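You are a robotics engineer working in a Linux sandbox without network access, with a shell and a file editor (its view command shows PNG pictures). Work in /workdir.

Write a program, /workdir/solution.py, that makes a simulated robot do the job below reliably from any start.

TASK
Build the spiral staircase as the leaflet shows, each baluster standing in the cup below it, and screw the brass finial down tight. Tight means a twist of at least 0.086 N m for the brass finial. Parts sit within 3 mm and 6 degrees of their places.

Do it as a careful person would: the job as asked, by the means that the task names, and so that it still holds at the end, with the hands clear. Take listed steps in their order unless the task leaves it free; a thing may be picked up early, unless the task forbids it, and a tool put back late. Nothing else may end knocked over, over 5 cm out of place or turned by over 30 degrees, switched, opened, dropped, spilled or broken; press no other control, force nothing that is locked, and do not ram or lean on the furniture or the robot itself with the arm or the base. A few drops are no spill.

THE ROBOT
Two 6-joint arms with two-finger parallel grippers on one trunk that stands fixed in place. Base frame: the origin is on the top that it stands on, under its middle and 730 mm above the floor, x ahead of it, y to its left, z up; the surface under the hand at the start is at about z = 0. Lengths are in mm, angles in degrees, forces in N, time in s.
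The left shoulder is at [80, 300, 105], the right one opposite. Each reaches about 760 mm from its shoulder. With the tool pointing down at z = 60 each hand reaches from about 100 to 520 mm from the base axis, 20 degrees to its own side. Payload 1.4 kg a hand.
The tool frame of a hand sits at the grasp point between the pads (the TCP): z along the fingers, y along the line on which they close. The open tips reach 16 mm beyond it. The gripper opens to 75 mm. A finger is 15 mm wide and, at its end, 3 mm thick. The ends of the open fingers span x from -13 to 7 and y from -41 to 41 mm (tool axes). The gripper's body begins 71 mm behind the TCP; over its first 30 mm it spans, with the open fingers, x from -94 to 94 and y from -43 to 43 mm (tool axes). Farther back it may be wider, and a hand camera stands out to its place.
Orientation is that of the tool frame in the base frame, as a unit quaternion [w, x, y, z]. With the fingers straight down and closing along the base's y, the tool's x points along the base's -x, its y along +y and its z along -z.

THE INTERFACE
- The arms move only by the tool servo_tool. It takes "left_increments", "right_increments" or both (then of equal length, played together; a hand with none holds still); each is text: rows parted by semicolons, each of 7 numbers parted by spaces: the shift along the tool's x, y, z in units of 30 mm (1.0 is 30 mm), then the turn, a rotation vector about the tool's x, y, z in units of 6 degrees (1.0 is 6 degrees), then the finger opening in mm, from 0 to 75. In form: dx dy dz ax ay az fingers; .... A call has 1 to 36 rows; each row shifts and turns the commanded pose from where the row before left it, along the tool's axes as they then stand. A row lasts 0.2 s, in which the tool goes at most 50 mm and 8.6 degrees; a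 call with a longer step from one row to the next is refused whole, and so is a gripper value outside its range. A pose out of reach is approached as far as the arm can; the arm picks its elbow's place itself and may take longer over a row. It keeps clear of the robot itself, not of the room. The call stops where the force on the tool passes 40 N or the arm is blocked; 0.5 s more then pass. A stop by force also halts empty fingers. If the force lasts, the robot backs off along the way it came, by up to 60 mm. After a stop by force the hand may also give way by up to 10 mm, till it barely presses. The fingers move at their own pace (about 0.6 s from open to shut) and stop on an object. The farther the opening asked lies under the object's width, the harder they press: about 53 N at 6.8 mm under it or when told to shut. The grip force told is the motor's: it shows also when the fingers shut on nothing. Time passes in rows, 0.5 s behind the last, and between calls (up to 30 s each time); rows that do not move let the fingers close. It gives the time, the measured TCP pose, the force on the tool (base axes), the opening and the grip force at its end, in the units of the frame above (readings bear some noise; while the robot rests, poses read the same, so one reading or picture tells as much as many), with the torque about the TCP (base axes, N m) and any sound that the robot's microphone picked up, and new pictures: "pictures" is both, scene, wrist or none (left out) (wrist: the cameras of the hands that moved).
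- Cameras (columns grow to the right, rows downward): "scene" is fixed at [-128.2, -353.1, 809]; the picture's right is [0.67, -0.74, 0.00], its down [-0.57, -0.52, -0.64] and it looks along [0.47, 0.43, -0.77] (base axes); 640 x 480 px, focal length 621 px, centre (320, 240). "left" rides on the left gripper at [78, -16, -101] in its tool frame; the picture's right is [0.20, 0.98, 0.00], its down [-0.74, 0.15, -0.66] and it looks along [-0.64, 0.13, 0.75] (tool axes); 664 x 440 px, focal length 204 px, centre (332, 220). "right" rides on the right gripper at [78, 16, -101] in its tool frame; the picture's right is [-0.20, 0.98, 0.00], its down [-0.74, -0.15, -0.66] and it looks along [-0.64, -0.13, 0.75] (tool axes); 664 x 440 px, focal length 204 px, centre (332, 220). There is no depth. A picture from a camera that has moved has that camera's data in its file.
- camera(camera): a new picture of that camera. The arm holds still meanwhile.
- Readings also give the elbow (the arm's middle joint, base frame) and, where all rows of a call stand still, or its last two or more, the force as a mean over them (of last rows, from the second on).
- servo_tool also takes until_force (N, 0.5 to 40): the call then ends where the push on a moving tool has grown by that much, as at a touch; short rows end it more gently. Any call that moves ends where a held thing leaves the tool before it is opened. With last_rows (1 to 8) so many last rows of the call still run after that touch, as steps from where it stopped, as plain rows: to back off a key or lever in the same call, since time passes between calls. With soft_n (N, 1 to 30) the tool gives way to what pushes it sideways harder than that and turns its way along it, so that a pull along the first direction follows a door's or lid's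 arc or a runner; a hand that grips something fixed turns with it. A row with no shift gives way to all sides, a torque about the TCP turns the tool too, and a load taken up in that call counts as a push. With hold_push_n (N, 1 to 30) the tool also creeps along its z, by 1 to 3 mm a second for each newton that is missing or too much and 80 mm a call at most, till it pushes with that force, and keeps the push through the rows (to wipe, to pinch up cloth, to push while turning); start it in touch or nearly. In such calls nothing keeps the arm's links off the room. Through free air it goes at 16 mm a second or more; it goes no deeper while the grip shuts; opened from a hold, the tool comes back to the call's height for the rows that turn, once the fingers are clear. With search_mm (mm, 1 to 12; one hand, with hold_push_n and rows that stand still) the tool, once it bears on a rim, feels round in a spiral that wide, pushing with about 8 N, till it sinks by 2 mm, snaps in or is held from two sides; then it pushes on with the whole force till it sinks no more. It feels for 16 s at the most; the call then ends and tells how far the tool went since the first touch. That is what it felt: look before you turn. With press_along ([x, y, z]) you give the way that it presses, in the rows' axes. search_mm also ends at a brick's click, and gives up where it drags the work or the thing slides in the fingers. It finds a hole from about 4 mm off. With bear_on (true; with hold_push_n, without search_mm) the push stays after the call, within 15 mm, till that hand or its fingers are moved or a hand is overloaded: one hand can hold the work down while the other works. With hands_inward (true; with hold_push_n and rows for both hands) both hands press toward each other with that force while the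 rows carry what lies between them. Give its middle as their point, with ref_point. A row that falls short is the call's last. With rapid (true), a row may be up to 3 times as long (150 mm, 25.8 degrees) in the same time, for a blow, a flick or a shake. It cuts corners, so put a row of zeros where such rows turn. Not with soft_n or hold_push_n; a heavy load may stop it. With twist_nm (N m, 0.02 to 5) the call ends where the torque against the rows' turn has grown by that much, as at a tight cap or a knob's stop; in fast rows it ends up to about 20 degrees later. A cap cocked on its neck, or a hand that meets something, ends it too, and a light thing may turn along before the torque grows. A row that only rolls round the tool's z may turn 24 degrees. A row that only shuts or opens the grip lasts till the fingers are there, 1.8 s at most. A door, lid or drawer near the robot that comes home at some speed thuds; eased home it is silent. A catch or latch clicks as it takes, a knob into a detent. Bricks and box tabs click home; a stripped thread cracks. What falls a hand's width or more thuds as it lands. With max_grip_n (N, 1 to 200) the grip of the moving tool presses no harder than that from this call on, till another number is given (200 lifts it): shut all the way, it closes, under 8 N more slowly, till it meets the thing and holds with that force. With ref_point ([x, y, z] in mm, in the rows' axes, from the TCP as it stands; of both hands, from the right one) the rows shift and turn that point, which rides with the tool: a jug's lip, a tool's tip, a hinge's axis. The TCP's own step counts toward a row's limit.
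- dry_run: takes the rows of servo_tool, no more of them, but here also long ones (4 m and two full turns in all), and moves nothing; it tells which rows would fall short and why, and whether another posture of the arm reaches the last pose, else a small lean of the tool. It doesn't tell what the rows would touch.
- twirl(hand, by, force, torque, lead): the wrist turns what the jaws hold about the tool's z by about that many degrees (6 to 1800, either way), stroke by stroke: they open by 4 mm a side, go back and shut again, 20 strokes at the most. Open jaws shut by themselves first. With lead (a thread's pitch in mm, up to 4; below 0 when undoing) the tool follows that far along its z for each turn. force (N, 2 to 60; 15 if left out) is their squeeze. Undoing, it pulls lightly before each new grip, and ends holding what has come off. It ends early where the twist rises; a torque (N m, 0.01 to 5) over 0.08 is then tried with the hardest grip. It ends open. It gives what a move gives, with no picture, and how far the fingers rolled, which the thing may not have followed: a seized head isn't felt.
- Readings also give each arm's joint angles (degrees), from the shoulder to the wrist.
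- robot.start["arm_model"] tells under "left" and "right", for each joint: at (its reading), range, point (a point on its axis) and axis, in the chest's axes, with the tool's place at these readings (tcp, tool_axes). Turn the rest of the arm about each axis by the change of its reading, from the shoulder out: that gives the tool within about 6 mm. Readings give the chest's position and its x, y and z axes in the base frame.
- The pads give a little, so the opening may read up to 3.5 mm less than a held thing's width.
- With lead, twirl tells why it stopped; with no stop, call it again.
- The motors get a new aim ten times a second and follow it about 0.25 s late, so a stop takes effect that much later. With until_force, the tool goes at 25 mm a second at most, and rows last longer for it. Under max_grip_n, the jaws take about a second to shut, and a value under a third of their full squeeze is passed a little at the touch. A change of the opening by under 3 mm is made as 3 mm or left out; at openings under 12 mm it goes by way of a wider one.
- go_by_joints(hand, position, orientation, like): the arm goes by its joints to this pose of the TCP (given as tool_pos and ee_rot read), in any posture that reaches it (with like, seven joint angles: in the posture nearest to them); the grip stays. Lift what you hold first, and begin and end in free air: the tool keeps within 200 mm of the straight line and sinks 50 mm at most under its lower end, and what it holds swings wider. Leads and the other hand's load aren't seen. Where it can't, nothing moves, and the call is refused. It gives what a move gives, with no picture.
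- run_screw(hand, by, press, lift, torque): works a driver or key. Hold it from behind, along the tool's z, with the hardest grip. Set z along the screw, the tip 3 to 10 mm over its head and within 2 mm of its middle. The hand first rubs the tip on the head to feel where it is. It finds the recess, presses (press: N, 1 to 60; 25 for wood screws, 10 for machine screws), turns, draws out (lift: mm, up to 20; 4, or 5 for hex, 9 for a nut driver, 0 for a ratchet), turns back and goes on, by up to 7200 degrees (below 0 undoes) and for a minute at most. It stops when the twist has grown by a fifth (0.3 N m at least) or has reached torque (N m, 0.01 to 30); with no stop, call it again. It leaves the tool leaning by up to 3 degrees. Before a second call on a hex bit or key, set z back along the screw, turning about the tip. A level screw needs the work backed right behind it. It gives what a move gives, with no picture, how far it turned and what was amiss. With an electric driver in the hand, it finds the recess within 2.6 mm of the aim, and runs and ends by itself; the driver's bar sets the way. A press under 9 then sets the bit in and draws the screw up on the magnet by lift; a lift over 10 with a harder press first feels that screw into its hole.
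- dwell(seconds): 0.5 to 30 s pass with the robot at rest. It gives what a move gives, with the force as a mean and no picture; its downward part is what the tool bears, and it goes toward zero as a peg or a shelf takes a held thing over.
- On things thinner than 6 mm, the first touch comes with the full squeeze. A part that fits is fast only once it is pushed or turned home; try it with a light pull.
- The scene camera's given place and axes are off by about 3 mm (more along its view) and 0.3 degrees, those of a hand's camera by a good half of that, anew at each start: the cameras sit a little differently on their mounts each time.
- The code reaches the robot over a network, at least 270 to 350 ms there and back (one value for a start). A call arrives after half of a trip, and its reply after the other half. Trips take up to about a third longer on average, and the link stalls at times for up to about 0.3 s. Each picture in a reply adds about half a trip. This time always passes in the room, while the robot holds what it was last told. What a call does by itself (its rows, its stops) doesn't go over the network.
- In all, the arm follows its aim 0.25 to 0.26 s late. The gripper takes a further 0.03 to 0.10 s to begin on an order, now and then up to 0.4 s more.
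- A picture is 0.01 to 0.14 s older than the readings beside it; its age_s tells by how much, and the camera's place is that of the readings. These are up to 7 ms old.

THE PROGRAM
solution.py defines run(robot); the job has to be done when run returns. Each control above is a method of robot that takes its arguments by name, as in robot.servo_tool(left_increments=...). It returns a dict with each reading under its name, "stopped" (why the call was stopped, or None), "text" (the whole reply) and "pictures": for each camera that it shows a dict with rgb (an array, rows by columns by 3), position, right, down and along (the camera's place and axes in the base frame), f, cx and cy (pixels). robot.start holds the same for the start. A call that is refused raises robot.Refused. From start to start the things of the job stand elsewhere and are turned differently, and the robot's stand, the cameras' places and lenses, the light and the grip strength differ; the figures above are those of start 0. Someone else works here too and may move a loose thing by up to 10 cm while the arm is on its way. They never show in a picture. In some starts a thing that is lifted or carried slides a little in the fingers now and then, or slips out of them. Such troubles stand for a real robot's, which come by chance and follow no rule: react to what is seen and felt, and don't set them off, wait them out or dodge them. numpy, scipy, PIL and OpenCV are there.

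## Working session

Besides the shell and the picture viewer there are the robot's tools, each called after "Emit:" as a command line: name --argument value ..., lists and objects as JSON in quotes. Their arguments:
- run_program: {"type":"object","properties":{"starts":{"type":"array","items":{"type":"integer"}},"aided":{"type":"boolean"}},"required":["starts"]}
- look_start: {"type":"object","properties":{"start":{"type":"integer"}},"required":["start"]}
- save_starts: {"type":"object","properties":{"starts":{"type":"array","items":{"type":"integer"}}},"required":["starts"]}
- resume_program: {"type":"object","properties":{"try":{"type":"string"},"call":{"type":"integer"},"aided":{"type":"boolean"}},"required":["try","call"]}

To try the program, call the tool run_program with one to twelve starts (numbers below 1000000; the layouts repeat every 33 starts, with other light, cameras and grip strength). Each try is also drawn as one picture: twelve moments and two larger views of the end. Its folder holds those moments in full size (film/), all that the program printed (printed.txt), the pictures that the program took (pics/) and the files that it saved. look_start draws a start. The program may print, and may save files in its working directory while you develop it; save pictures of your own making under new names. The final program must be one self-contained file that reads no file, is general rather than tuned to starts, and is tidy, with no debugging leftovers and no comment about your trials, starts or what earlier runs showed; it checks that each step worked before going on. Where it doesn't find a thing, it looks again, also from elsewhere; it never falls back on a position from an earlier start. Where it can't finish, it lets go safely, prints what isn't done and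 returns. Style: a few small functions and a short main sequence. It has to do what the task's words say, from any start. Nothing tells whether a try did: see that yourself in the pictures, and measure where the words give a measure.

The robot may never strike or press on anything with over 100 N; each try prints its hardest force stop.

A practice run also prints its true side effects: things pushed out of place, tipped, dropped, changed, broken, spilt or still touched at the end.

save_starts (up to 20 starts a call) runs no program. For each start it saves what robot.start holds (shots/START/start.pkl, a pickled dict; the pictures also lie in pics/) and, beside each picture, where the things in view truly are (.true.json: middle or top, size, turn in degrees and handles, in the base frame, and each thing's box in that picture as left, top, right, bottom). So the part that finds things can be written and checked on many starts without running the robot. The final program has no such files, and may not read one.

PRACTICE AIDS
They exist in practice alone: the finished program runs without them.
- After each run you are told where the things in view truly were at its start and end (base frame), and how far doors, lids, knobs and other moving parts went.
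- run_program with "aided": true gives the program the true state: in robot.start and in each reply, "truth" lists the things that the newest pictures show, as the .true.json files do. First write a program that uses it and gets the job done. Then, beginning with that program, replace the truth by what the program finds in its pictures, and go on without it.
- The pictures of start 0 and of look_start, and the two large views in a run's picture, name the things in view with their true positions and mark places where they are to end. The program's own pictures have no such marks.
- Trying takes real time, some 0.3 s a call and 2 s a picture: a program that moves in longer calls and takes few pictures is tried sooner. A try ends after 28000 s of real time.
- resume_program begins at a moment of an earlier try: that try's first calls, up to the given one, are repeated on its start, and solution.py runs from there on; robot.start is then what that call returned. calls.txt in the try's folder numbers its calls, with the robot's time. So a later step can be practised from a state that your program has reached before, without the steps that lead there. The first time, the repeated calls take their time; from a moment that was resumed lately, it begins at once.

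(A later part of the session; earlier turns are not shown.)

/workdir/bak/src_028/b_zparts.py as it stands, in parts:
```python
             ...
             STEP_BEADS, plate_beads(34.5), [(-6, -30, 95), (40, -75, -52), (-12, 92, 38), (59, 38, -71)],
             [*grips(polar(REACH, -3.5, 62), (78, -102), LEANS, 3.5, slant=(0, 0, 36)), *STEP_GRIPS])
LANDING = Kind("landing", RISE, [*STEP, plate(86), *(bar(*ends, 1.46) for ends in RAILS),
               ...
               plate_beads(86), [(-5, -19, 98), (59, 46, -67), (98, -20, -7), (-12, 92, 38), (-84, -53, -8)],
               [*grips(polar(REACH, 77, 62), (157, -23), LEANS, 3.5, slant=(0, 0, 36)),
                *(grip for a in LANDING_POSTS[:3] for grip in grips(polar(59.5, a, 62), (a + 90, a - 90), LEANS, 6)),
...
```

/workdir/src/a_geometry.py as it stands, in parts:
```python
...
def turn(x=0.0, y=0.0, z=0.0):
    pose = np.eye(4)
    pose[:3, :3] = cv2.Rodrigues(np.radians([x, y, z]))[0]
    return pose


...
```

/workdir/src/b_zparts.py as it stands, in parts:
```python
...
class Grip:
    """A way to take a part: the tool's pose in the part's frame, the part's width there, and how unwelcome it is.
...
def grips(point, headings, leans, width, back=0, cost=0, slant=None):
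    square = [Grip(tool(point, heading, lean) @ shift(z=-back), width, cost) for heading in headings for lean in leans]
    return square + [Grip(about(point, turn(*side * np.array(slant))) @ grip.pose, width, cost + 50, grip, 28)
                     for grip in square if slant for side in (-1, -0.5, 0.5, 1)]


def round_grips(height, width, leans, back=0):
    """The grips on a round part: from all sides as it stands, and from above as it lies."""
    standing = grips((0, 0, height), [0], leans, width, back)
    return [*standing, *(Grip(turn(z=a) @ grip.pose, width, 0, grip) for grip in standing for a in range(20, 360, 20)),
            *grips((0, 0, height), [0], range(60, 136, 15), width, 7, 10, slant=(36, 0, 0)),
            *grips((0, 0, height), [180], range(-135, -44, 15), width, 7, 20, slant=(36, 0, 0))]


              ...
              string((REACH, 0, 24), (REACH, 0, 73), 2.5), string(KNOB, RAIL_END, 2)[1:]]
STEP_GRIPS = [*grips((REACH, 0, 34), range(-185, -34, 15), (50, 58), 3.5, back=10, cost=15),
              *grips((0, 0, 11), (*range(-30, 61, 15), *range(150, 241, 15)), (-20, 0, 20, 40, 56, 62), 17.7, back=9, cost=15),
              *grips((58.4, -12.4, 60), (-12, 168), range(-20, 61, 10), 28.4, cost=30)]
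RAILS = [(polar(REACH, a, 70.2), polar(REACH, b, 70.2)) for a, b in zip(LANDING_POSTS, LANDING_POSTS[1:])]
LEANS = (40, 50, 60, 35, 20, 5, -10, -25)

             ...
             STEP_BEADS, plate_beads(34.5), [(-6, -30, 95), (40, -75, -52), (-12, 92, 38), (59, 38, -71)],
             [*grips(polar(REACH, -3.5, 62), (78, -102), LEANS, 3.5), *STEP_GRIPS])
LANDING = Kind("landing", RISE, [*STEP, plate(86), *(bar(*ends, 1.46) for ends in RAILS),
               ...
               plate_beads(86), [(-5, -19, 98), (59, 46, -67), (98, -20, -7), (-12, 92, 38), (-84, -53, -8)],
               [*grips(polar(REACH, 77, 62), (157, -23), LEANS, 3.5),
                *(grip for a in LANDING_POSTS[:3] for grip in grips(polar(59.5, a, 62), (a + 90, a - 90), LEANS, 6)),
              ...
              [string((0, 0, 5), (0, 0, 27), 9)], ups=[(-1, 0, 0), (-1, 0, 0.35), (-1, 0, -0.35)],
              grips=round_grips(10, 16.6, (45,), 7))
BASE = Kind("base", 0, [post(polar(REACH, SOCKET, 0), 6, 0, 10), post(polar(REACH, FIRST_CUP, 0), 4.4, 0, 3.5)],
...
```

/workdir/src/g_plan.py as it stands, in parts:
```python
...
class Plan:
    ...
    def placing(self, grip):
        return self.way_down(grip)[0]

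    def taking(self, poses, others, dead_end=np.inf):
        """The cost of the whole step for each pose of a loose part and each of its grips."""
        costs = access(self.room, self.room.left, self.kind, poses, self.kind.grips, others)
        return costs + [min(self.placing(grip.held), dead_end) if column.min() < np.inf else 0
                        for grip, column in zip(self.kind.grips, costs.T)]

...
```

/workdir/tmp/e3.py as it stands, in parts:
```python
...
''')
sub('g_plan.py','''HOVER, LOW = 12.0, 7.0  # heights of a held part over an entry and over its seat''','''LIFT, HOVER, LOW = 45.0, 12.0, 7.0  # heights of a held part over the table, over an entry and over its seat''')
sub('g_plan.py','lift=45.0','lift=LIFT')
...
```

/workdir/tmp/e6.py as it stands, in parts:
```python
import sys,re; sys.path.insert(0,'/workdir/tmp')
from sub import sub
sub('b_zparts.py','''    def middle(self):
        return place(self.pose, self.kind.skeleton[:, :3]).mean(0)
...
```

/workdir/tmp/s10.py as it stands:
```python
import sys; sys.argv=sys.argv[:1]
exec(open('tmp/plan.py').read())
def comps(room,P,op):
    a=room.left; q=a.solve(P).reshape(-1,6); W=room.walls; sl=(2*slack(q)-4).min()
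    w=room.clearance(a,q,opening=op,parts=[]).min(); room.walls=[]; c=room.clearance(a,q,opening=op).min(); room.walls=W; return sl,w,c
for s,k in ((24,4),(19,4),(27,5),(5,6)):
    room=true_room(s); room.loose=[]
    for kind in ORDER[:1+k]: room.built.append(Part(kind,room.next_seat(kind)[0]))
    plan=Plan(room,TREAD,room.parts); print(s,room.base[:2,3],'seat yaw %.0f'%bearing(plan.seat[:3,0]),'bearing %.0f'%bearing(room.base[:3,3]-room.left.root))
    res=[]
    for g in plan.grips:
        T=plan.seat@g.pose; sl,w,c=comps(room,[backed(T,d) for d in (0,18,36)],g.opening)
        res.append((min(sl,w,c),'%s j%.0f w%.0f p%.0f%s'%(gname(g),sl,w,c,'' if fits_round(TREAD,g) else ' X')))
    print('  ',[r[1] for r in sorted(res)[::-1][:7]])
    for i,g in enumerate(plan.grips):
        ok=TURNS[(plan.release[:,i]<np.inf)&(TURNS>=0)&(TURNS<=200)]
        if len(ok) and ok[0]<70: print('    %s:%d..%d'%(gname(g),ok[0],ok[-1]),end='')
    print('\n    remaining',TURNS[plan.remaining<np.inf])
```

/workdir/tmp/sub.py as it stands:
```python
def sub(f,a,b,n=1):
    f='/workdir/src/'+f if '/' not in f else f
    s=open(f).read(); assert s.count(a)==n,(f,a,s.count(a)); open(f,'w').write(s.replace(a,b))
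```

```bash
cd /workdir; cat > tmp/e7.py <<'E'
import sys,re; sys.path.insert(0,'/workdir/tmp')
from sub import sub
sub('b_zparts.py','range(-185, -34, 15), (50, 58), 3.5','range(-200, -34, 15), (50, 58, 68), 3.5')
sub('b_zparts.py','LEANS = (40, 50, 60, 35, 20, 5, -10, -25)','LEANS = (40, 50, 60, 70, 35, 20, 5, -10, -25)')
sub('b_zparts.py','(78, -102), LEANS, 3.5), *STEP_GRIPS]','(78, -102), LEANS, 3.5, slant=(0, 0, 36)), *STEP_GRIPS]')
sub('b_zparts.py','(157, -23), LEANS, 3.5),','(157, -23), LEANS, 3.5, slant=(0, 0, 36)),')
sub('b_zparts.py','''              grips=round_grips(10, 16.6, (45,), 7))''','''              grips=[*round_grips(10, 16.6, (45,), 7),
                     *(Grip(turn(y=-90) @ grip.pose, 34, 40) for grip in grips((17, 0, 0), (90, -90), range(-20, 50, 15), 34, 7))])''')
sub('g_plan.py','''        return costs + [min(self.placing(grip.held), dead_end) if column.min() < np.inf else 0
                        for grip, column in zip(self.kind.grips, costs.T)]''','''        costs[:, [grip.held is not grip and not self.kind.round for grip in self.kind.grips]] = np.inf
        return costs + [min(self.placing(grip.held), dead_end) if column.min() < np.inf else 0
                        for grip, column in zip(self.kind.grips, costs.T)]''')
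E
python tmp/e7.py; export OMP_NUM_THREADS=1; (python tmp/plan.py 24 19 6 9 1 27 > tmp/plan_c.txt 2>&1 &) ; python tmp/plan.py 5 11 23 32 14 25 > tmp/plan_d.txt 2>&1; sleep 45; cat tmp/plan_c.txt tmp/plan_d.txt | sed 's/ d0//g; s/tr //g' | cut -c1-330
```

```text
24 96 ne 0/40 c0|78/35 c3|78/50 c3|78/50 c3|78/50 c2|Sl(-102/5) Sl(-102/5) Sl(-102/5) FAIL [array([102., -90.]), array([170.,  40.]), array([247., 346.])]|-102/35 d80 c66>b-80/58|e-12/40 d30 c74>-102/40|la -216/50 d75 c68>-90/50|sl 0/50 c16|fi b-180/-75 c31
5 37 ne ~0/40 c0|-102/35 c4|78/35 c6|78/40 c3|78/35 c3|Sl(78/5) 78/50 c2|e-192/50 d195 c202>-102/40 d110>e-12/30 d30>78/60|Sl(h-150/-20) -102/35 d135 c75>b-50/68|la Sl(~-23/50) -23/40 c0|sl ~0/50 c16|fi b0/90 c25
11 39 ne 0/40 c0|78/35 c3|78/50 c3|78/50 c3|78/50 c2|-102/35 d105 c86>b-65/58|Sr(78/70) -102/35 d70 c66>b-95/58|Sl(78/-10) -102/35 c2|la -90/35 c0|sl 0/50 c16|fi ~b0/90 c25
23 40 ne 0/40 c1|78/40 d75 c44>-102/20|78/60 d55 c42>-102/5|78/35 d35 c46>78/5|78/35 c3|Sr(-102/35) 78/50 c2|Sl(h-150/-20) 78/40 c1|FAIL [array([611., -92.])]|la -216/50 d180 c71>-90/50 d110>-23/50|sl 0/50 c16|fi b0/90 c25
32 24 ne ~0/40 c0|78/35 c10|78/50 c3|78/50 c3|78/40 c2|78/35 c2|Sl(78/20) 78/50 c1|FAIL [array([521.,   6.])]|la -203/50 d110 c37>-90/50|sl ~0/50 c16|fi b-180/-60 c30
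14 36 ne ~0/40 c0|78/35 c3|78/50 c3|78/50 c3|78/40 c3|Sr(78/20) 78/60 c4|-102/40 d100 c66>b-65/68|e-192/40 d120 c68>-102/70|la -63/40 c0|sl 0/50 c16|fi b0/90 c25
25 41 ne 0/20 c1|-102/35 c3|-102/35 c3|78/40 d45 c53>-102/5|78/50 d25 c67>b-170/68|78/50 c2|Sr(-102/35) 78/40 c1|Sl(h-150/-20) 78/40 c0|la 90/50 c0|sl -|fi b0/90 c25
```

```bash
cd /workdir; sleep 100; cat tmp/plan_c.txt | tail -n +2 | sed 's/ d0//g; s/tr //g' | cut -c1-330; sed -i 's/((24,4),(19,4),(27,5),(5,6))/((24,4),(19,4))/' tmp/s10.py;  OMP_NUM_THREADS=1 python tmp/s10.py | cut -c1-520; sed -i 's/^print(\[ (s.*$//; s/for s,xy in .*/for s,xy in ((6,(633,-44)),(9,(562,-184)),(23,(611,-92)),(32,(521,6)),(1,(154,241)),(27,(134,215))):/' tmp/s7.py; OMP_NUM_THREADS=1 python tmp/s7.py | cut -c1-200
```

```text
19 169 ne 0/40 c0|78/35 c3|78/50 c3|-102/40 d160 c161>b-65/50 d60>78/50|Sl(78/20) 78/50 c2|Sl(-102/5) Sl(-102/5) Sl(-102/5) FAIL [array([364., -36.]), array([ 498., -123.]), array([170., -80.])]|-102/40 d65 c66>b-80/58|-102/40 c4|la -203/50 d65 c35>-90/35|sl 0/50 c16|fi b0/105 c29
6 45 ne -|78/35 c3|78/50 c3|78/50 c3|78/50 c2|Sr(-102/5) 78/60 c4|Sr(78/40) -102/35 d85 c66>b-80/58|FAIL [array([633., -44.])]|la -90/35 c0|sl -|fi b0/90 c25
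9 46 ne ~0/40 c0|78/35 c4|78/50 c3|78/50 c3|b-65/50 d45 c88>78/50|Sl(-102/-25) 78/50 c2|Sl(h-150/-0) -102/35 d95 c66>b-65/68|FAIL [array([ 562., -184.])]|la -243/35 d150 c70>-203/40 d75>-90/35|sl 0/50 c16|fi ~b0/105 c25
24 [354. 100.] seat yaw -44 bearing -34
   ['h15/62 j49 w36 p6', 'h-15/62 j59 w36 p6', 'h0/62 j50 w36 p6', 'h-30/62 j69 w36 p6', 'h30/62 j55 w36 p6', '78/60 j6 w40 p10', '78/50 j6 w40 p11']
    78/50:0..0    78/60:0..0    78/-25:50..185    -102/40:50..185    -102/50:45..180    -102/60:50..180    -102/70:50..175    -102/35:50..185    -102/20:65..185    b-110/58:55..185    b-110/68:60..180    b-95/50:35..175    b-95/58:40..175    b-95/68:40..170    b-80/50:20..165    b-80/58:20..160    b-80/68:25..160    b-65/50:5..150    b-65/58:5..150    b-65/68:5..145    h-180/-20:65..65    h-165/-20:50..50    h-150/-20:35..35    e-12/20:20..90
    remaining [0.]
19 [408. 125.] seat yaw -36 bearing -27
   ['h15/62 j61 w36 p6', 'h-15/62 j71 w36 p6', 'h0/62 j62 w36 p6', 'h-30/62 j74 w36 p6', 'h30/62 j68 w36 p6', 'h45/62 j80 w36 p4 X', '78/60 j1 w40 p10']
    78/-25:50..185    -102/40:50..185    -102/50:50..180    -102/60:50..180    -102/70:50..175    -102/35:55..185    b-110/58:55..190    b-110/68:55..185    b-95/50:40..180    b-95/58:40..175    b-95/68:40..170    b-80/50:20..165    b-80/58:20..165    b-80/68:25..160    b-65/50:5..150    b-65/58:5..150    b-65/68:5..145    h-180/-20:65..65    h-165/-20:50..50    h-150/-20:35..35    e-12/20:20..70
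    remaining [0.]
6 tread [633. -44.  39.] yaw 119 base [366. 136.] foot 525 kit -202
   left 20 ['~-102/50 j95 c-20/-12', '~-102/40 j53 c-30/17', 'b-140/50 j127 c-31/-30', '~-102/60 j89 c-37/-37']
   right 39 ['~-102/35 j100 c-19/29', '~-102/50 j141 c-20/-13', '~-102/40 j120 c-20/16', '~-102/50 j119 c-20/-9']
9 tread [ 562. -184.   39.] yaw -156 base [376. 112.] foot 525.0 kit -202.0
   left 0 []
   right 27 ['~78/60 j29 c-1/40', '~78/50 j74 c-1/40', '~78/70 j37 c-2/22', '~78/60 j96 c-2/40']
23 tread [611. -92.  39.] yaw -1 base [405. 135.] foot 525.0 kit -202.0
   left 20 ['h15/56 j64 c-2/-2', 'h0/56 j119 c-12/-12', 'h15/62 j86 c-17/-17', 'e-12/60 j80 c-20/11']
   right 19 ['~78/60 j108 c3/36', 'h30/56 j145 c-1/-1', 'h15/56 j131 c-11/-11', '~78/60 j54 c-15/40']
32 tread [521.   6.  39.] yaw -172 base [398. 315.] foot 525.0 kit -2.0
   left 14 ['78/60 j21 c-1/40', '78/70 j55 c-2/22', '~78/50 j56 c-3/40', '~78/60 j90 c-5/40']
   right 43 ['~-102/20 j56 c-7/40', 'e-192/30 j78 c-8/40', 'e-192/40 j110 c-11/40', '~-102/20 j46 c-12/40']
1 tread [154. 241.  39.] yaw 80 base [376. 416.] foot 525.0 kit 98.0
   left 40 ['h150/-0 j38 c-4/-4', '~-102/-25 j10 c-7/-7', 'h-210/20 j31 c-8/-8', '~-102/5 j27 c-9/-9']
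   right 33 ['h30/56 j129 c-1/-1', '~78/60 j103 c-6/-6', 'h30/40 j99 c-9/-9', 'h15/56 j115 c-11/-11']
27 finial [134. 215.   9.] yaw -81 base [360. 329.] foot 525.0 kit -2.0
   left 47 ['b-180/-135 j8 c1/1', '~b-180/-120 j18 c1/1', '~b-180/-135 j6 c0/0', '~b-180/-135 j13 c0/0']
   right 7 ['~b0/135 j111 c-7/-7', 'b0/135 j131 c-12/-12', '~b0/135 j137 c-23/-23', '~b0/120 j60 c-25/-25']
```

```bash
cd /workdir; ls; wc -l src/*.py; cat exp34.py | cut -c1-200; cat mk.sh; cat tmp/plan_c.txt | cut -c1-220 | tail -40
```

```text
__pycache__
bak
dev.py
exp1.py
exp10.py
exp11.py
exp12.py
exp13.py
exp14.py
exp15.py
exp16.py
exp2.py
exp3.py
exp30.py
exp31.py
exp34.py
exp4.py
exp5.py
exp6.py
exp7.py
exp8.py
exp9.py
expbase.py
explib.py
geo.py
mk.sh
pics
runs
shots
solution.py
src
src_ctx4
start0
tmp
vis0.py
  143 src/a_geometry.py
  345 src/b_vision.py
  132 src/b_zparts.py
  151 src/c_arm.py
  150 src/d_room.py
  117 src/e_find.py
  145 src/f_survey.py
  152 src/g_plan.py
  427 src/h_work.py
   66 src/i_main.py
  110 src/z_dev.py
 1938 total
_build=build
def build(room):
    _build(room)
    for step in (ease,untwist,tighten,untwist,tighten): say('EXP',step.__name__); attempt(room,step)
#!/bin/sh
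# ./mk.sh final | ./mk.sh 'LIMIT=3;TROUBLES=2' [RUN CALL]
cd /workdir
if [ "$1" = final ]; then cat src/[a-y]_*.py > solution.py; else cat src/[a-z]_*.py > solution.py; echo "$1" >> solution.py; fi
if [ -n "$2" ]; then python - "$2" "$3" >> solution.py <<'PY'
import pickle,glob,sys,base64
e=[e for e in pickle.load(open(glob.glob('/workdir/runs/%s*'%sys.argv[1])[0]+'/log.pkl','rb')) if e['tag']=='state' and e['n']==int(sys.argv[2])][0]
print('STATE=%r'%base64.b64encode(e['blob']))
PY
fi
python -m py_compile solution.py && wc -l solution.py
24 96 ne 0/40 d0 c0|tr 78/35 d0 c3|tr 78/50 d0 c3|tr 78/50 d0 c3|tr 78/50 d0 c2|tr Sl(-102/5) Sl(-102/5) Sl(-102/5) FAIL [array([102., -90.]), array([170.,  40.]), array([247., 346.])]|tr -102/35 d80 c66>b-80/58 d0|tr e-
19 169 ne 0/40 d0 c0|tr 78/35 d0 c3|tr 78/50 d0 c3|tr -102/40 d160 c161>b-65/50 d60>78/50 d0|tr Sl(78/20) 78/50 d0 c2|tr Sl(-102/5) Sl(-102/5) Sl(-102/5) FAIL [array([364., -36.]), array([ 498., -123.]), array([170., -80
6 45 ne -|tr 78/35 d0 c3|tr 78/50 d0 c3|tr 78/50 d0 c3|tr 78/50 d0 c2|tr Sr(-102/5) 78/60 d0 c4|tr Sr(78/40) -102/35 d85 c66>b-80/58 d0|tr FAIL [array([633., -44.])]|la -90/35 d0 c0|sl -|fi b0/90 d0 c25
9 46 ne ~0/40 d0 c0|tr 78/35 d0 c4|tr 78/50 d0 c3|tr 78/50 d0 c3|tr b-65/50 d45 c88>78/50 d0|tr Sl(-102/-25) 78/50 d0 c2|tr Sl(h-150/-0) -102/35 d95 c66>b-65/68 d0|tr FAIL [array([ 562., -184.])]|la -243/35 d150 c70>-203
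1 45 ne ~0/30 d0 c1|tr 78/35 d0 c4|tr -102/35 d0 c7|tr 78/50 d200 c78>78/5 d130>-102/20 d0|tr 78/35 d120 c75>b-140/50 d0|tr e-192/30 d50 c81>-102/35 d0|tr Sl(-102/-25) -102/35 d0 c2|tr FAIL [array([154., 241.])]|la -63/5
```

```bash
cd /workdir; cp -r src bak/src_035; cat src/h_work.py | cut -c1-220
```

```text
# ---------------------------------------------------------------- taking and putting down

SQUEEZE = 40.0


def hiders(parts, pose):
    """The solids of those parts that stand near enough to a pose to hide what is there."""
    return [(part.kind.solids, part.pose) for part in parts if norm((part.pose - pose)[:3, 3]) < 130]


def across(view, prior, pose):
    """The pose, put as far from the camera as the prior: one view does not tell how far off a round thing is."""
    ray = unit(pose[:3, 3] - view.eye)
    return shift(*ray * (ray @ (prior - pose)[:3, 3])) @ pose


def in_hand(arm, view, edges):
    """The pose of the held part, by its edges in a view."""
    hand = fuse([(view, 0, (place(arm.grasp, edges[0]), *edges[1:]))], [arm.pose()], [[2.5, 1.5, 2.5, 1.5, 2.5, 1.5]])[0]
    return across(view, arm.pose() @ arm.grasp, hand @ arm.grasp) if arm.load.kind.round else hand @ arm.grasp


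def sink(arm, by):
    """Corrects how far off the held part is, where it shows higher by so much than a touch tells."""
    ray = unit((arm.load.pose - arm.mount)[:3, 3])
    slope = arm.pose()[2, :3] @ ray
    arm.load.pose = arm.grasp = shift(*-ray * by * slope / max(slope ** 2, 0.15)) @ arm.load.pose


def refit(room, arm, part, reach):
    """Corrects the pose of a loose part by a look from the hand. Tells whether the part is there."""
    view, others = arm.look(), hiders(without(room.parts, part), part.pose)
    doubt = [3, 3, 0.2 if part.lying() else 1.5, 2, 2, 3]
    fits = [trace(view, part.kind.at_rest, guess, doubt, reach, others) for guess in either_way(part.kind, part.pose)]
    pose, share, _ = fits[-1] if fits[-1][1] > fits[0][1] + 0.07 else fits[0]
    there = share > part.kind.share - 0.15
    part.pose = pose if there else part.pose
    return there


def approach(room, arm, part, grip):
    """Brings the open fingers round a part, looking at it on the way."""
    arm.grip(grip.opening)
    axis = part.pose[:3, 2]
    far = room.comfort(arm, [backed(part.pose @ grip.pose, distance) for distance in (60, 80)]).min() > 10
    room.travel(arm, arm.solve(backed(part.pose @ grip.pose, 80 if far else STANDOFF)))
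    part.lost = not refit(room, arm, part, 14)
    if part.lost:
        raise Trouble(f"the {part.kind.name} is not where it was")
    for distance in (STANDOFF, 10, 0)[not far:]:
        if axis @ part.pose[:3, 2] < 0:
            raise Trouble(f"the {part.kind.name} lies the other way round")
        arm.reach(backed(part.pose @ grip.pose, distance), max(distance / 4, 2))
        if distance:
            refit(room, arm, part, 5)


def take(room, arm, part, grip, threaded=False):
    """Picks a part up and measures how it lies in the fingers."""
    room.failures[grip] += 1
    approach(room, arm, part, grip)
    goal = arm.goal()
    if part.lying():  # fingertips on the table tell how deep it lies between them
        arm.tremble(arm.line(shift(z=-4 - arm.tips(goal)) @ goal, 2))
        goal = shift(z=arm.tips(arm.pose()) + part.kind.rests[1][2, 3] - part.middle()[2]) @ goal
    arm.grasp = shift(*(inv(arm.pose()) @ goal)[:3, 3] * [1, 0, 1]) @ inv(grip.held.pose)
    arm.grip(0, SQUEEZE)
    room.loose.remove(part)
    arm.load, arm.hold, arm.threaded, arm.mishaps = Part(part.kind, arm.grasp), grip.held, threaded, 0
    arm.tremble(arm.line(shift(z=LOW if threaded else LIFT / 2) @ arm.goal(), 2.5))
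    if not threaded:
        arm.settle(arm.line(shift(z=LIFT / 2) @ arm.goal()))
    view, expected = arm.look(), arm.pose() @ arm.load.pose
    _, share, edges = trace(view, part.kind.solids, expected, [2, 2, 2, 3, 3, 3], 8, hiders(room.parts, expected))
    if share < part.kind.share - 0.08:
        arm.mishaps += 1
        raise Trouble(f"the {part.kind.name} lies askew in the fingers")
    arm.load.pose = arm.grasp = inv(arm.pose()) @ in_hand(arm, view, edges)
    if part.lying():
        sink(arm, (arm.pose() @ arm.load.pose - expected)[2, 3])
    room.failures[grip] -= 1


def let_go(room, arm):
    """Opens the fingers and backs off. The part is among the loose ones again."""
    part, arm.load, arm.threaded = Part(arm.load.kind, arm.pose() @ arm.load.pose), None, False
    room.loose.append(part)
    arm.grip(arm.hold.opening)
    arm.settle(arm.line(backed(arm.goal(), STANDOFF)))
    return part


def put_down(room, arm, pose):
    """Lays the held part on the table."""
    goal = pose @ inv(arm.load.pose)
    goal[2, 3] -= place(pose, arm.load.kind.corners)[:, 2].min()
    room.travel(arm, arm.solve(shift(z=45) @ goal))
    arm.reach(shift(z=10) @ goal)
    arm.tremble(arm.line(shift(z=-1) @ goal, 2))
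    part = let_go(room, arm)
    part.lost = not refit(room, arm, part, 10)


def restage(room, plan, parts):
    """Moves one of some parts, with either hand, to where the left hand can do better with it."""
    for arm in room.arms:
        room.park(arm)
    options = [(*plan.best_restaging(arm, part), arm, part) for arm in room.arms for part in parts]
    cost, grip, pose, arm, part = min(options, key=lambda option: option[0])
    if cost > 999:
        raise Trouble(f"neither hand can get at a {plan.kind.name}")
    take(room, arm, part, grip)
    put_down(room, arm, pose)


def set_aside(room, arm):
    """Lays the held part on a free place of the table."""
    _, _, pose = Plan(room, arm.load.kind, room.parts).best_place(arm, [arm.hold], [0], room.parts)
    if pose is None:
        raise Trouble(f"there is no place for the {arm.load.kind.name}")
    put_down(room, arm, pose)


# ---------------------------------------------------------------- bringing a part to its seat

def outlines(room, part, below):
    """Corrects a part's pose by a look from the left hand. Gives the view, its edges, and pose and edges of a part below it."""
    view, near = room.left.look(), hiders(without(without(room.parts, below), part), part.pose)
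    pose, share, edges = trace(view, part.kind.solids, part.pose, [2] * 6, 8, [*near, (below.kind.solids, below.pose)])
    mark, mark_share, mark_edges = trace(view, below.kind.solids, below.pose, [2, 2, 1, 0.1, 0.1, 2], 10,
                                         [*near, (part.kind.solids, pose)])
    part.lost = share < 0.3
    if part.lost:
        raise Trouble(f"the {part.kind.name} is not where it should be")
    part.pose = in_hand(room.left, view, edges) if room.left.load else pose
    return view, edges, *((mark, mark_edges) if mark_share > 0.3 else (below.pose, None))


def sight_entry(room, part):
    """Looks at a part near the pole's tip and corrects its pose. Gives its seat as it shows from there."""
    (seat, entry), tip = room.next_seat(part.kind), room.base @ shift(z=POLE)
    rod = Kind("pole", 0, [post((0, 0, 0), 2.8, -min(110, entry), 0, BRASS)], [(0, 0, 0, 3)])
    hand = room.left.pose()
    in_front = [(part.kind.solids, part.pose), (hand_solids(round(room.left.width())), hand)]
    if len(outline((hand @ room.left.mount)[:3, 3], rod.solids, tip, in_front)[0]) < 25:
        return sight(room, part)
    view, _, found, edges = outlines(room, part, Part(rod, tip))
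    room.built[0].lost = edges is None
    if edges is None:
        raise Trouble("the pole is not where it should be")
    return shift(*(across(view, tip, found) - tip)[:3, 3]) @ seat


def sight(room, part):
    """Looks at a part near its seat and corrects its pose and the base's. Gives the seat as it shows from there."""
    (seat, entry), below = room.next_seat(part.kind), room.built[-1 if len(room.built) > 2 else 0]
    view, edges, mark, mark_edges = outlines(room, part, below)
    tiles = tile_edges(view, mark @ inv(below.pose) @ room.base)
    off, height, angle = standing(mark @ inv(below.pose) @ seat, part.pose)
    threaded = room.left.threaded or (off < 6 and height < entry - 1)
    room.built[0].lost = not threaded and mark_edges is None and (tiles is None or part.kind is not NEWEL)
    if room.built[0].lost:
        raise Trouble("the base is not where it should be")
    sightings = [(view, index, found) for index, found in enumerate((tiles, mark_edges, edges)[:2 + threaded]) if found is not None]
    if sightings:
        poses = [room.base, below.pose, seat @ shift(z=height) @ turn(z=angle)]
        doubts = [[2, 2, 1, 0.3, 0.3, 2], [0.1, 0.1, 0.1, 0.2, 0.2, 0.1 if below.kind is BASE else 2], [0.3, 0.3, 3, 2, 2, 3]]
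        base, mark, pose = fuse(sightings, poses, doubts, stacked=3)
        part.pose, seat = pose if threaded else part.pose, mark @ inv(below.pose) @ seat
        room.move_base(levelled(base))
    return seat


def sight_load(room, at_entry=False):
    """Looks how the held part lies in the left hand. Gives its seat, and how it stands to that."""
    left = room.left
    part = Part(left.load.kind, left.pose() @ left.load.pose)
    seat = sight_entry(room, part) if at_entry else sight(room, part)
    left.load.pose = inv(left.pose()) @ part.pose
    return seat, standing(seat, part.pose)


def over(arm, seat, height, angle):
    """The tool pose that holds the load at some height and turn over its seat."""
    return seat @ shift(z=height) @ turn(z=angle) @ inv(arm.load.pose)


def touch_down(room, angle):
    """Stands the newel post on the tiles beside its socket. Level with them, its tip shows how far off it is."""
    left, (seat, _) = room.left, sight_load(room)
    spots = np.array([seat @ turn(z=angle) @ shift(*polar(17, side * a, 0)) @ turn(z=-angle) for side in (1, -1) for a in (60, 90, 120)])
    spots = spots[abs((inv(room.base) @ spots)[:, :2, 3]).max(1) < 68]
    spot = max(spots, key=lambda spot: room.comfort(left, over(left, spot, 0, angle)))
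    left.settle(left.line(over(left, spot, 22, angle)))
    free = left.lag()
    for depth in (-5, -9, -13, -17):
        left.tremble(left.line(over(left, spot, depth, angle), 2))
        if left.lag() > free + 4:
            break
    _, (_, height, _) = sight_load(room)
    sink(left, height)
    left.settle(left.line(over(left, spot, 22, angle)))


def thread(room, plan, angle):
    """Sets the held part over the pole's tip or into its socket, trying nearer and farther if it does not go on."""
    left, depth, on_pole = room.left, max(plan.entry - 11, plan.kind.proud - 3), plan.kind is not NEWEL
    room.travel(left, left.solve(over(left, plan.seat, plan.entry + HOVER, angle)))
    left.trim()
    if not on_pole:
        touch_down(room, angle)
        left.reach(over(left, room.next_seat(NEWEL)[0], plan.entry + HOVER, angle))
    away = unit((plan.seat - left.pose() @ left.mount)[:3, 3] * [1, 1, 0])
    for farther in (0, 2, -2, 3.5, -3.5, 0):
        for look in range(3):
            seat = shift(*farther * away) @ sight_load(room, on_pole)[0]
            if look and standing(seat, left.pose() @ left.load.pose)[0] < 1:
                break
            left.reach(over(left, seat, plan.entry + 5, angle), 1.2)
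        left.tremble(left.line(over(left, seat, depth, angle), 1))
        seat, (off, height, _) = sight_load(room, on_pole)
        if off < 6 and -4 < height < depth + 5:
            left.threaded, left.mishaps = True, 0
            return depth
        left.reach(shift(z=plan.entry + 8 - depth) @ left.goal())
    room.built[0].lost = True
    raise Trouble(f"the {plan.kind.name} does not go on")


def lower(room, seat, way):
    """Carries the held part along the pole through (height, turn) steps.

    A bore that drags bends the arm upward and then jams, so the part leans against that, and anew wherever it binds."""
    left, done, outward = room.left, 0, turn(z=bearing(seat[:3, 3] - room.left.root))
    offset = (inv(seat) @ left.pose() @ left.load.pose)[:2, 3]
    steps = [step for start, end in zip(way, way[1:])
             for step in np.linspace(start, end, int(max(abs(end - start) / [4, 3])) + 2)[1:]]

    def poses(stretch, lean):
        return [about(place(seat, (0, 0, height + 8)), turn(*place(outward, (*lean, 0)) * min(height / 25, 1)))
                @ over(left, seat @ shift(*offset * min(height / max(way[0, 0], 25), 1)), height, angle) for height, angle in stretch]

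    for tries, lean in enumerate([(0, 0.7), (0, 1.6), (1.2, 1.2), (-1.2, 1.2), (0, 2.5), (2, 0.5), (-2, 0.5), (0, -0.5)]):
        if tries:
            left.tremble(left.line(poses([steps[done]], lean)[0], 4))
        while done < len(steps):
            left.follow(shaken(left.rows(poses((steps + steps[-1:] * 3)[done:done + 4], lean))))
            if left.lag() > 8:
                break
            done += 4
        else:
            return left.settle()
        done = int(np.clip(done + 2 - left.lag() // 4, 0, len(steps) - 1))
    left.tremble(left.line(poses([steps[done]], (0, 0))[0], 4))
    raise Trouble(f"the {left.load.kind.name} sticks on the pole")


def set_home(room, angle):
    """Sets the held part down from just over its seat. At a turn of zero, the baluster's foot feels for its cup."""
    left, kind = room.left, room.left.load.kind
    for _ in range(3):
        seat, (_, _, now) = sight_load(room)
        turned = standing(seat, left.goal() @ left.load.pose)[2] + np.clip(wrap(angle - now), -8, 8)
        if kind.round or abs(now - angle) < 2.5:
            break
        left.settle(left.line(over(left, seat, LOW, turned)))
    feel = 0 if angle or kind.round else 1.2
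    ahead, behind = (over(left, seat, kind.proud - 2.5, turned + aside) for aside in (feel, -feel))
    left.tremble(left.rows([*between(left.goal(), ahead, 1), *between(ahead, behind, 0.5)]))


def accept(room, part, seat):
    """Counts a part as built if its bore and, on a tread or the landing, the baluster's foot are in their places."""
    kind, first = part.kind, len(room.built) == 2
    sag = np.eye(4) if kind.round else about((0, 0, RISE / 2), turn(-1, 0.3) if first else turn(-0.3, 1.9))
    (off, height, angle), tilt = standing(seat, part.pose), (inv(seat @ sag) @ part.pose)[2]
    in_cup = tilt[2] > 0.996 if kind.round else abs(angle) < 3.9 and REACH * tilt[0] + height / 2 < 1.8
    if off < 3 and -3.5 < height < kind.proud + 3.5 and in_cup:
        room.loose.remove(part)
        room.built.append(Part(kind, room.next_seat(kind)[0] @ sag))


def install(room, plan):
    """Brings the held part from anywhere down to its seat, or as near to it as this grip allows."""
    left, begun = room.left, room.left.threaded
    if begun and left.mishaps:
        sight_load(room)
    pose = left.pose() @ left.load.pose
    cost, way = plan.way_down(left.hold, pose if begun else None)
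    if begun:
        way = np.vstack([standing(plan.seat, pose)[1:], *([way] if cost < np.inf else [])])
    elif cost == np.inf or left.mishaps > 1:
        return set_aside(room, left)
    else:
        way = np.minimum(way, [thread(room, plan, way[0, 1]), np.inf])
    if plan.kind not in (NEWEL, FINIAL):
        lower(room, room.next_seat(plan.kind)[0], np.vstack([way, (LOW, way[-1, 1])]))
    if plan.kind not in (NEWEL, FINIAL) or begun:
        set_home(room, way[-1, 1])
    part = let_go(room, left)
    accept(room, part, sight(room, part))


def advance(room, kind):
    """Takes the next step toward having a part of this kind in its place. One that lies on the base comes first."""
    if room.right.load:
        set_aside(room, room.right)
    room.park(room.right)
    parts = [part for part in room.loose if part.kind is kind]
    begun = [part for part in parts if abs(place(inv(room.base), part.middle())[:2]).max() < 75][:1]
    plan = Plan(room, kind, [part for part in room.parts if part not in begun])
    if room.left.load:
        install(room, plan)
    elif not parts:
        search(room, kind, room.base[:3, 3])
    elif pick := plan.best_pick(begun or parts):
        take(room, room.left, *pick, plan.threaded(pick[0].pose))
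    elif begun and plan.threaded(begun[0].pose):
        raise Trouble(f"the {kind.name} on the pole is out of reach")
    else:
        restage(room, plan, begun or parts)


# ---------------------------------------------------------------- screwing the finial down

TWIST = 0.15  # N m at which a stroke ends
WRENCH = tool((0, 0, 13), 0, 56) @ shift(z=-7)  # the tool's pose in the frame of the finial's seat


def orbit(room):
    """The tool poses of the longest clockwise stroke round the finial that is clear."""
    left, centre = room.left, room.built[-1].pose[:3, 3]
    poses = shift(*centre) @ joint_turns(2, bearing(centre - left.root) + np.arange(57, -58, -6)) @ WRENCH
    clear = room.comfort(left, [poses, backed(poses, STANDOFF)], opening=34, parts=room.built[:-1]).min(0) > LEAST
    poses = max((poses[run][clear[run]] for run in np.split(np.arange(len(poses)), np.flatnonzero(~clear))), key=len)
    if len(poses) < 6:
        raise Trouble("there is no room to turn the finial")
    return poses


def find_axis(room):
    """Looks at the finial from both ends of the stroke. Gives the gap that is left under it."""
    left, poses, (sleeve, finial), sightings = room.left, backed(orbit(room), STANDOFF), room.built[-2:], []
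    left.hold = FINIAL.grips[0]
    left.grip(34)
    room.travel(left, left.solve(poses[-1]))
    for path in (poses[-1:], poses[::-1]):
        left.settle(left.rows(path))
        view = left.look()
        for index, part in enumerate((finial, sleeve)):
            pose = part.pose @ shift(z=3 * (part is finial))
            _, share, edges = trace(view, part.kind.solids, pose, [4, 4, 3, 0.1, 0.1, 1], 12, hiders(without(room.built, part), pose))
            if share > 0.3:
                sightings.append((view, index, edges))
    if sum(index == 0 for _, index, _ in sightings) < 2:
        room.built[0].lost = True
        raise Trouble("the finial is not where it should be")
    top, below = fuse(sightings, [finial.pose @ shift(z=3), sleeve.pose], [[5, 5, 3, 0.1, 0.1, 1]] * 2, [0.5, 0.5, 0.5, 0.1, 0.1, 0.1])
    room.move_base(shift(*(top - finial.pose)[:2, 3]) @ room.base)
    return (top - below)[2, 3] - SLEEVE.height


def stroke(arm, poses, squeeze=45, twist=TWIST):
    """Grips the finial, turns it through the poses and lets go. Tells whether the twist has ended the turn."""
    arm.grip(0, squeeze)
    if not arm.holding():
        raise Trouble("the fingers have missed the finial")
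    path = np.array(arm.rows(shift(z=-1) @ poses))
    try:
        arm.follow((path[1:] + 0.8 * FRICTION * np.clip(np.diff(path, axis=0) / 0.3, -1, 1))[:7], twist_nm=twist)
    except Trouble:
        if "torque" not in (arm.reply["stopped"] or ""):
            raise
        arm.droop, droop = np.zeros(6), arm.droop
        arm.grip(34)
        arm.anchor()
        arm.droop = droop
        return True
    arm.follow(shaken([*path[7:], path[-1], path[-1]]))
    arm.grip(34)
    return False


def tighten(room):
    """Screws the finial down until two strokes in a row end at the twist, with no gap left under it."""
    left, stops = room.left, 0
    for _ in range(16):
        gap = find_axis(room)
        if stops >= 2 and gap < 2.5:
            return
        poses, stops = orbit(room), 0
        left.reach(poses[0])
        for _ in range(5):
            stops = stops + 1 if stroke(left, poses) else 0
            here = np.argmin(norm(left.solve(poses) - left.aim, axis=1))
            left.settle(left.rows(poses[here::-1]))
            if stops >= 2:
                break
        left.settle(left.line(backed(poses[0], STANDOFF)))
    raise Trouble("the finial does not get tight")


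def ease(room):
    """Undoes the finial a little."""
    find_axis(room)
    poses = orbit(room)[:12][::-1]
    room.left.settle(room.left.rows(backed(poses[::-1], STANDOFF)))
    room.left.reach(poses[0])
    stroke(room.left, poses, 200, 1)
    room.left.settle(room.left.line(backed(room.left.goal(), STANDOFF)))


def untwist(room):
    """Turns the landing, and by their balusters the treads, back against the way in which the finial drags them."""
    left, landing, others = room.left, room.built[-3], without(room.built, room.built[-3])
    costs = access(room, left, LANDING, landing.pose @ joint_turns(2, [-5, 5]), LANDING.grips, others, 0).sum(0)
    if costs.min() == np.inf:
        raise Trouble("the landing is out of reach")
    grip = LANDING.grips[costs.argmin()]
    approach(room, left, landing, grip)
    left.grip(0, 15)
    left.tremble(left.line(about(room.base[:3, 3], turn(z=8)) @ left.goal(), 1.5))
    left.grip(grip.opening)
    left.settle(left.line(backed(left.goal(), STANDOFF)))
    refit(room, left, landing, 5)
```

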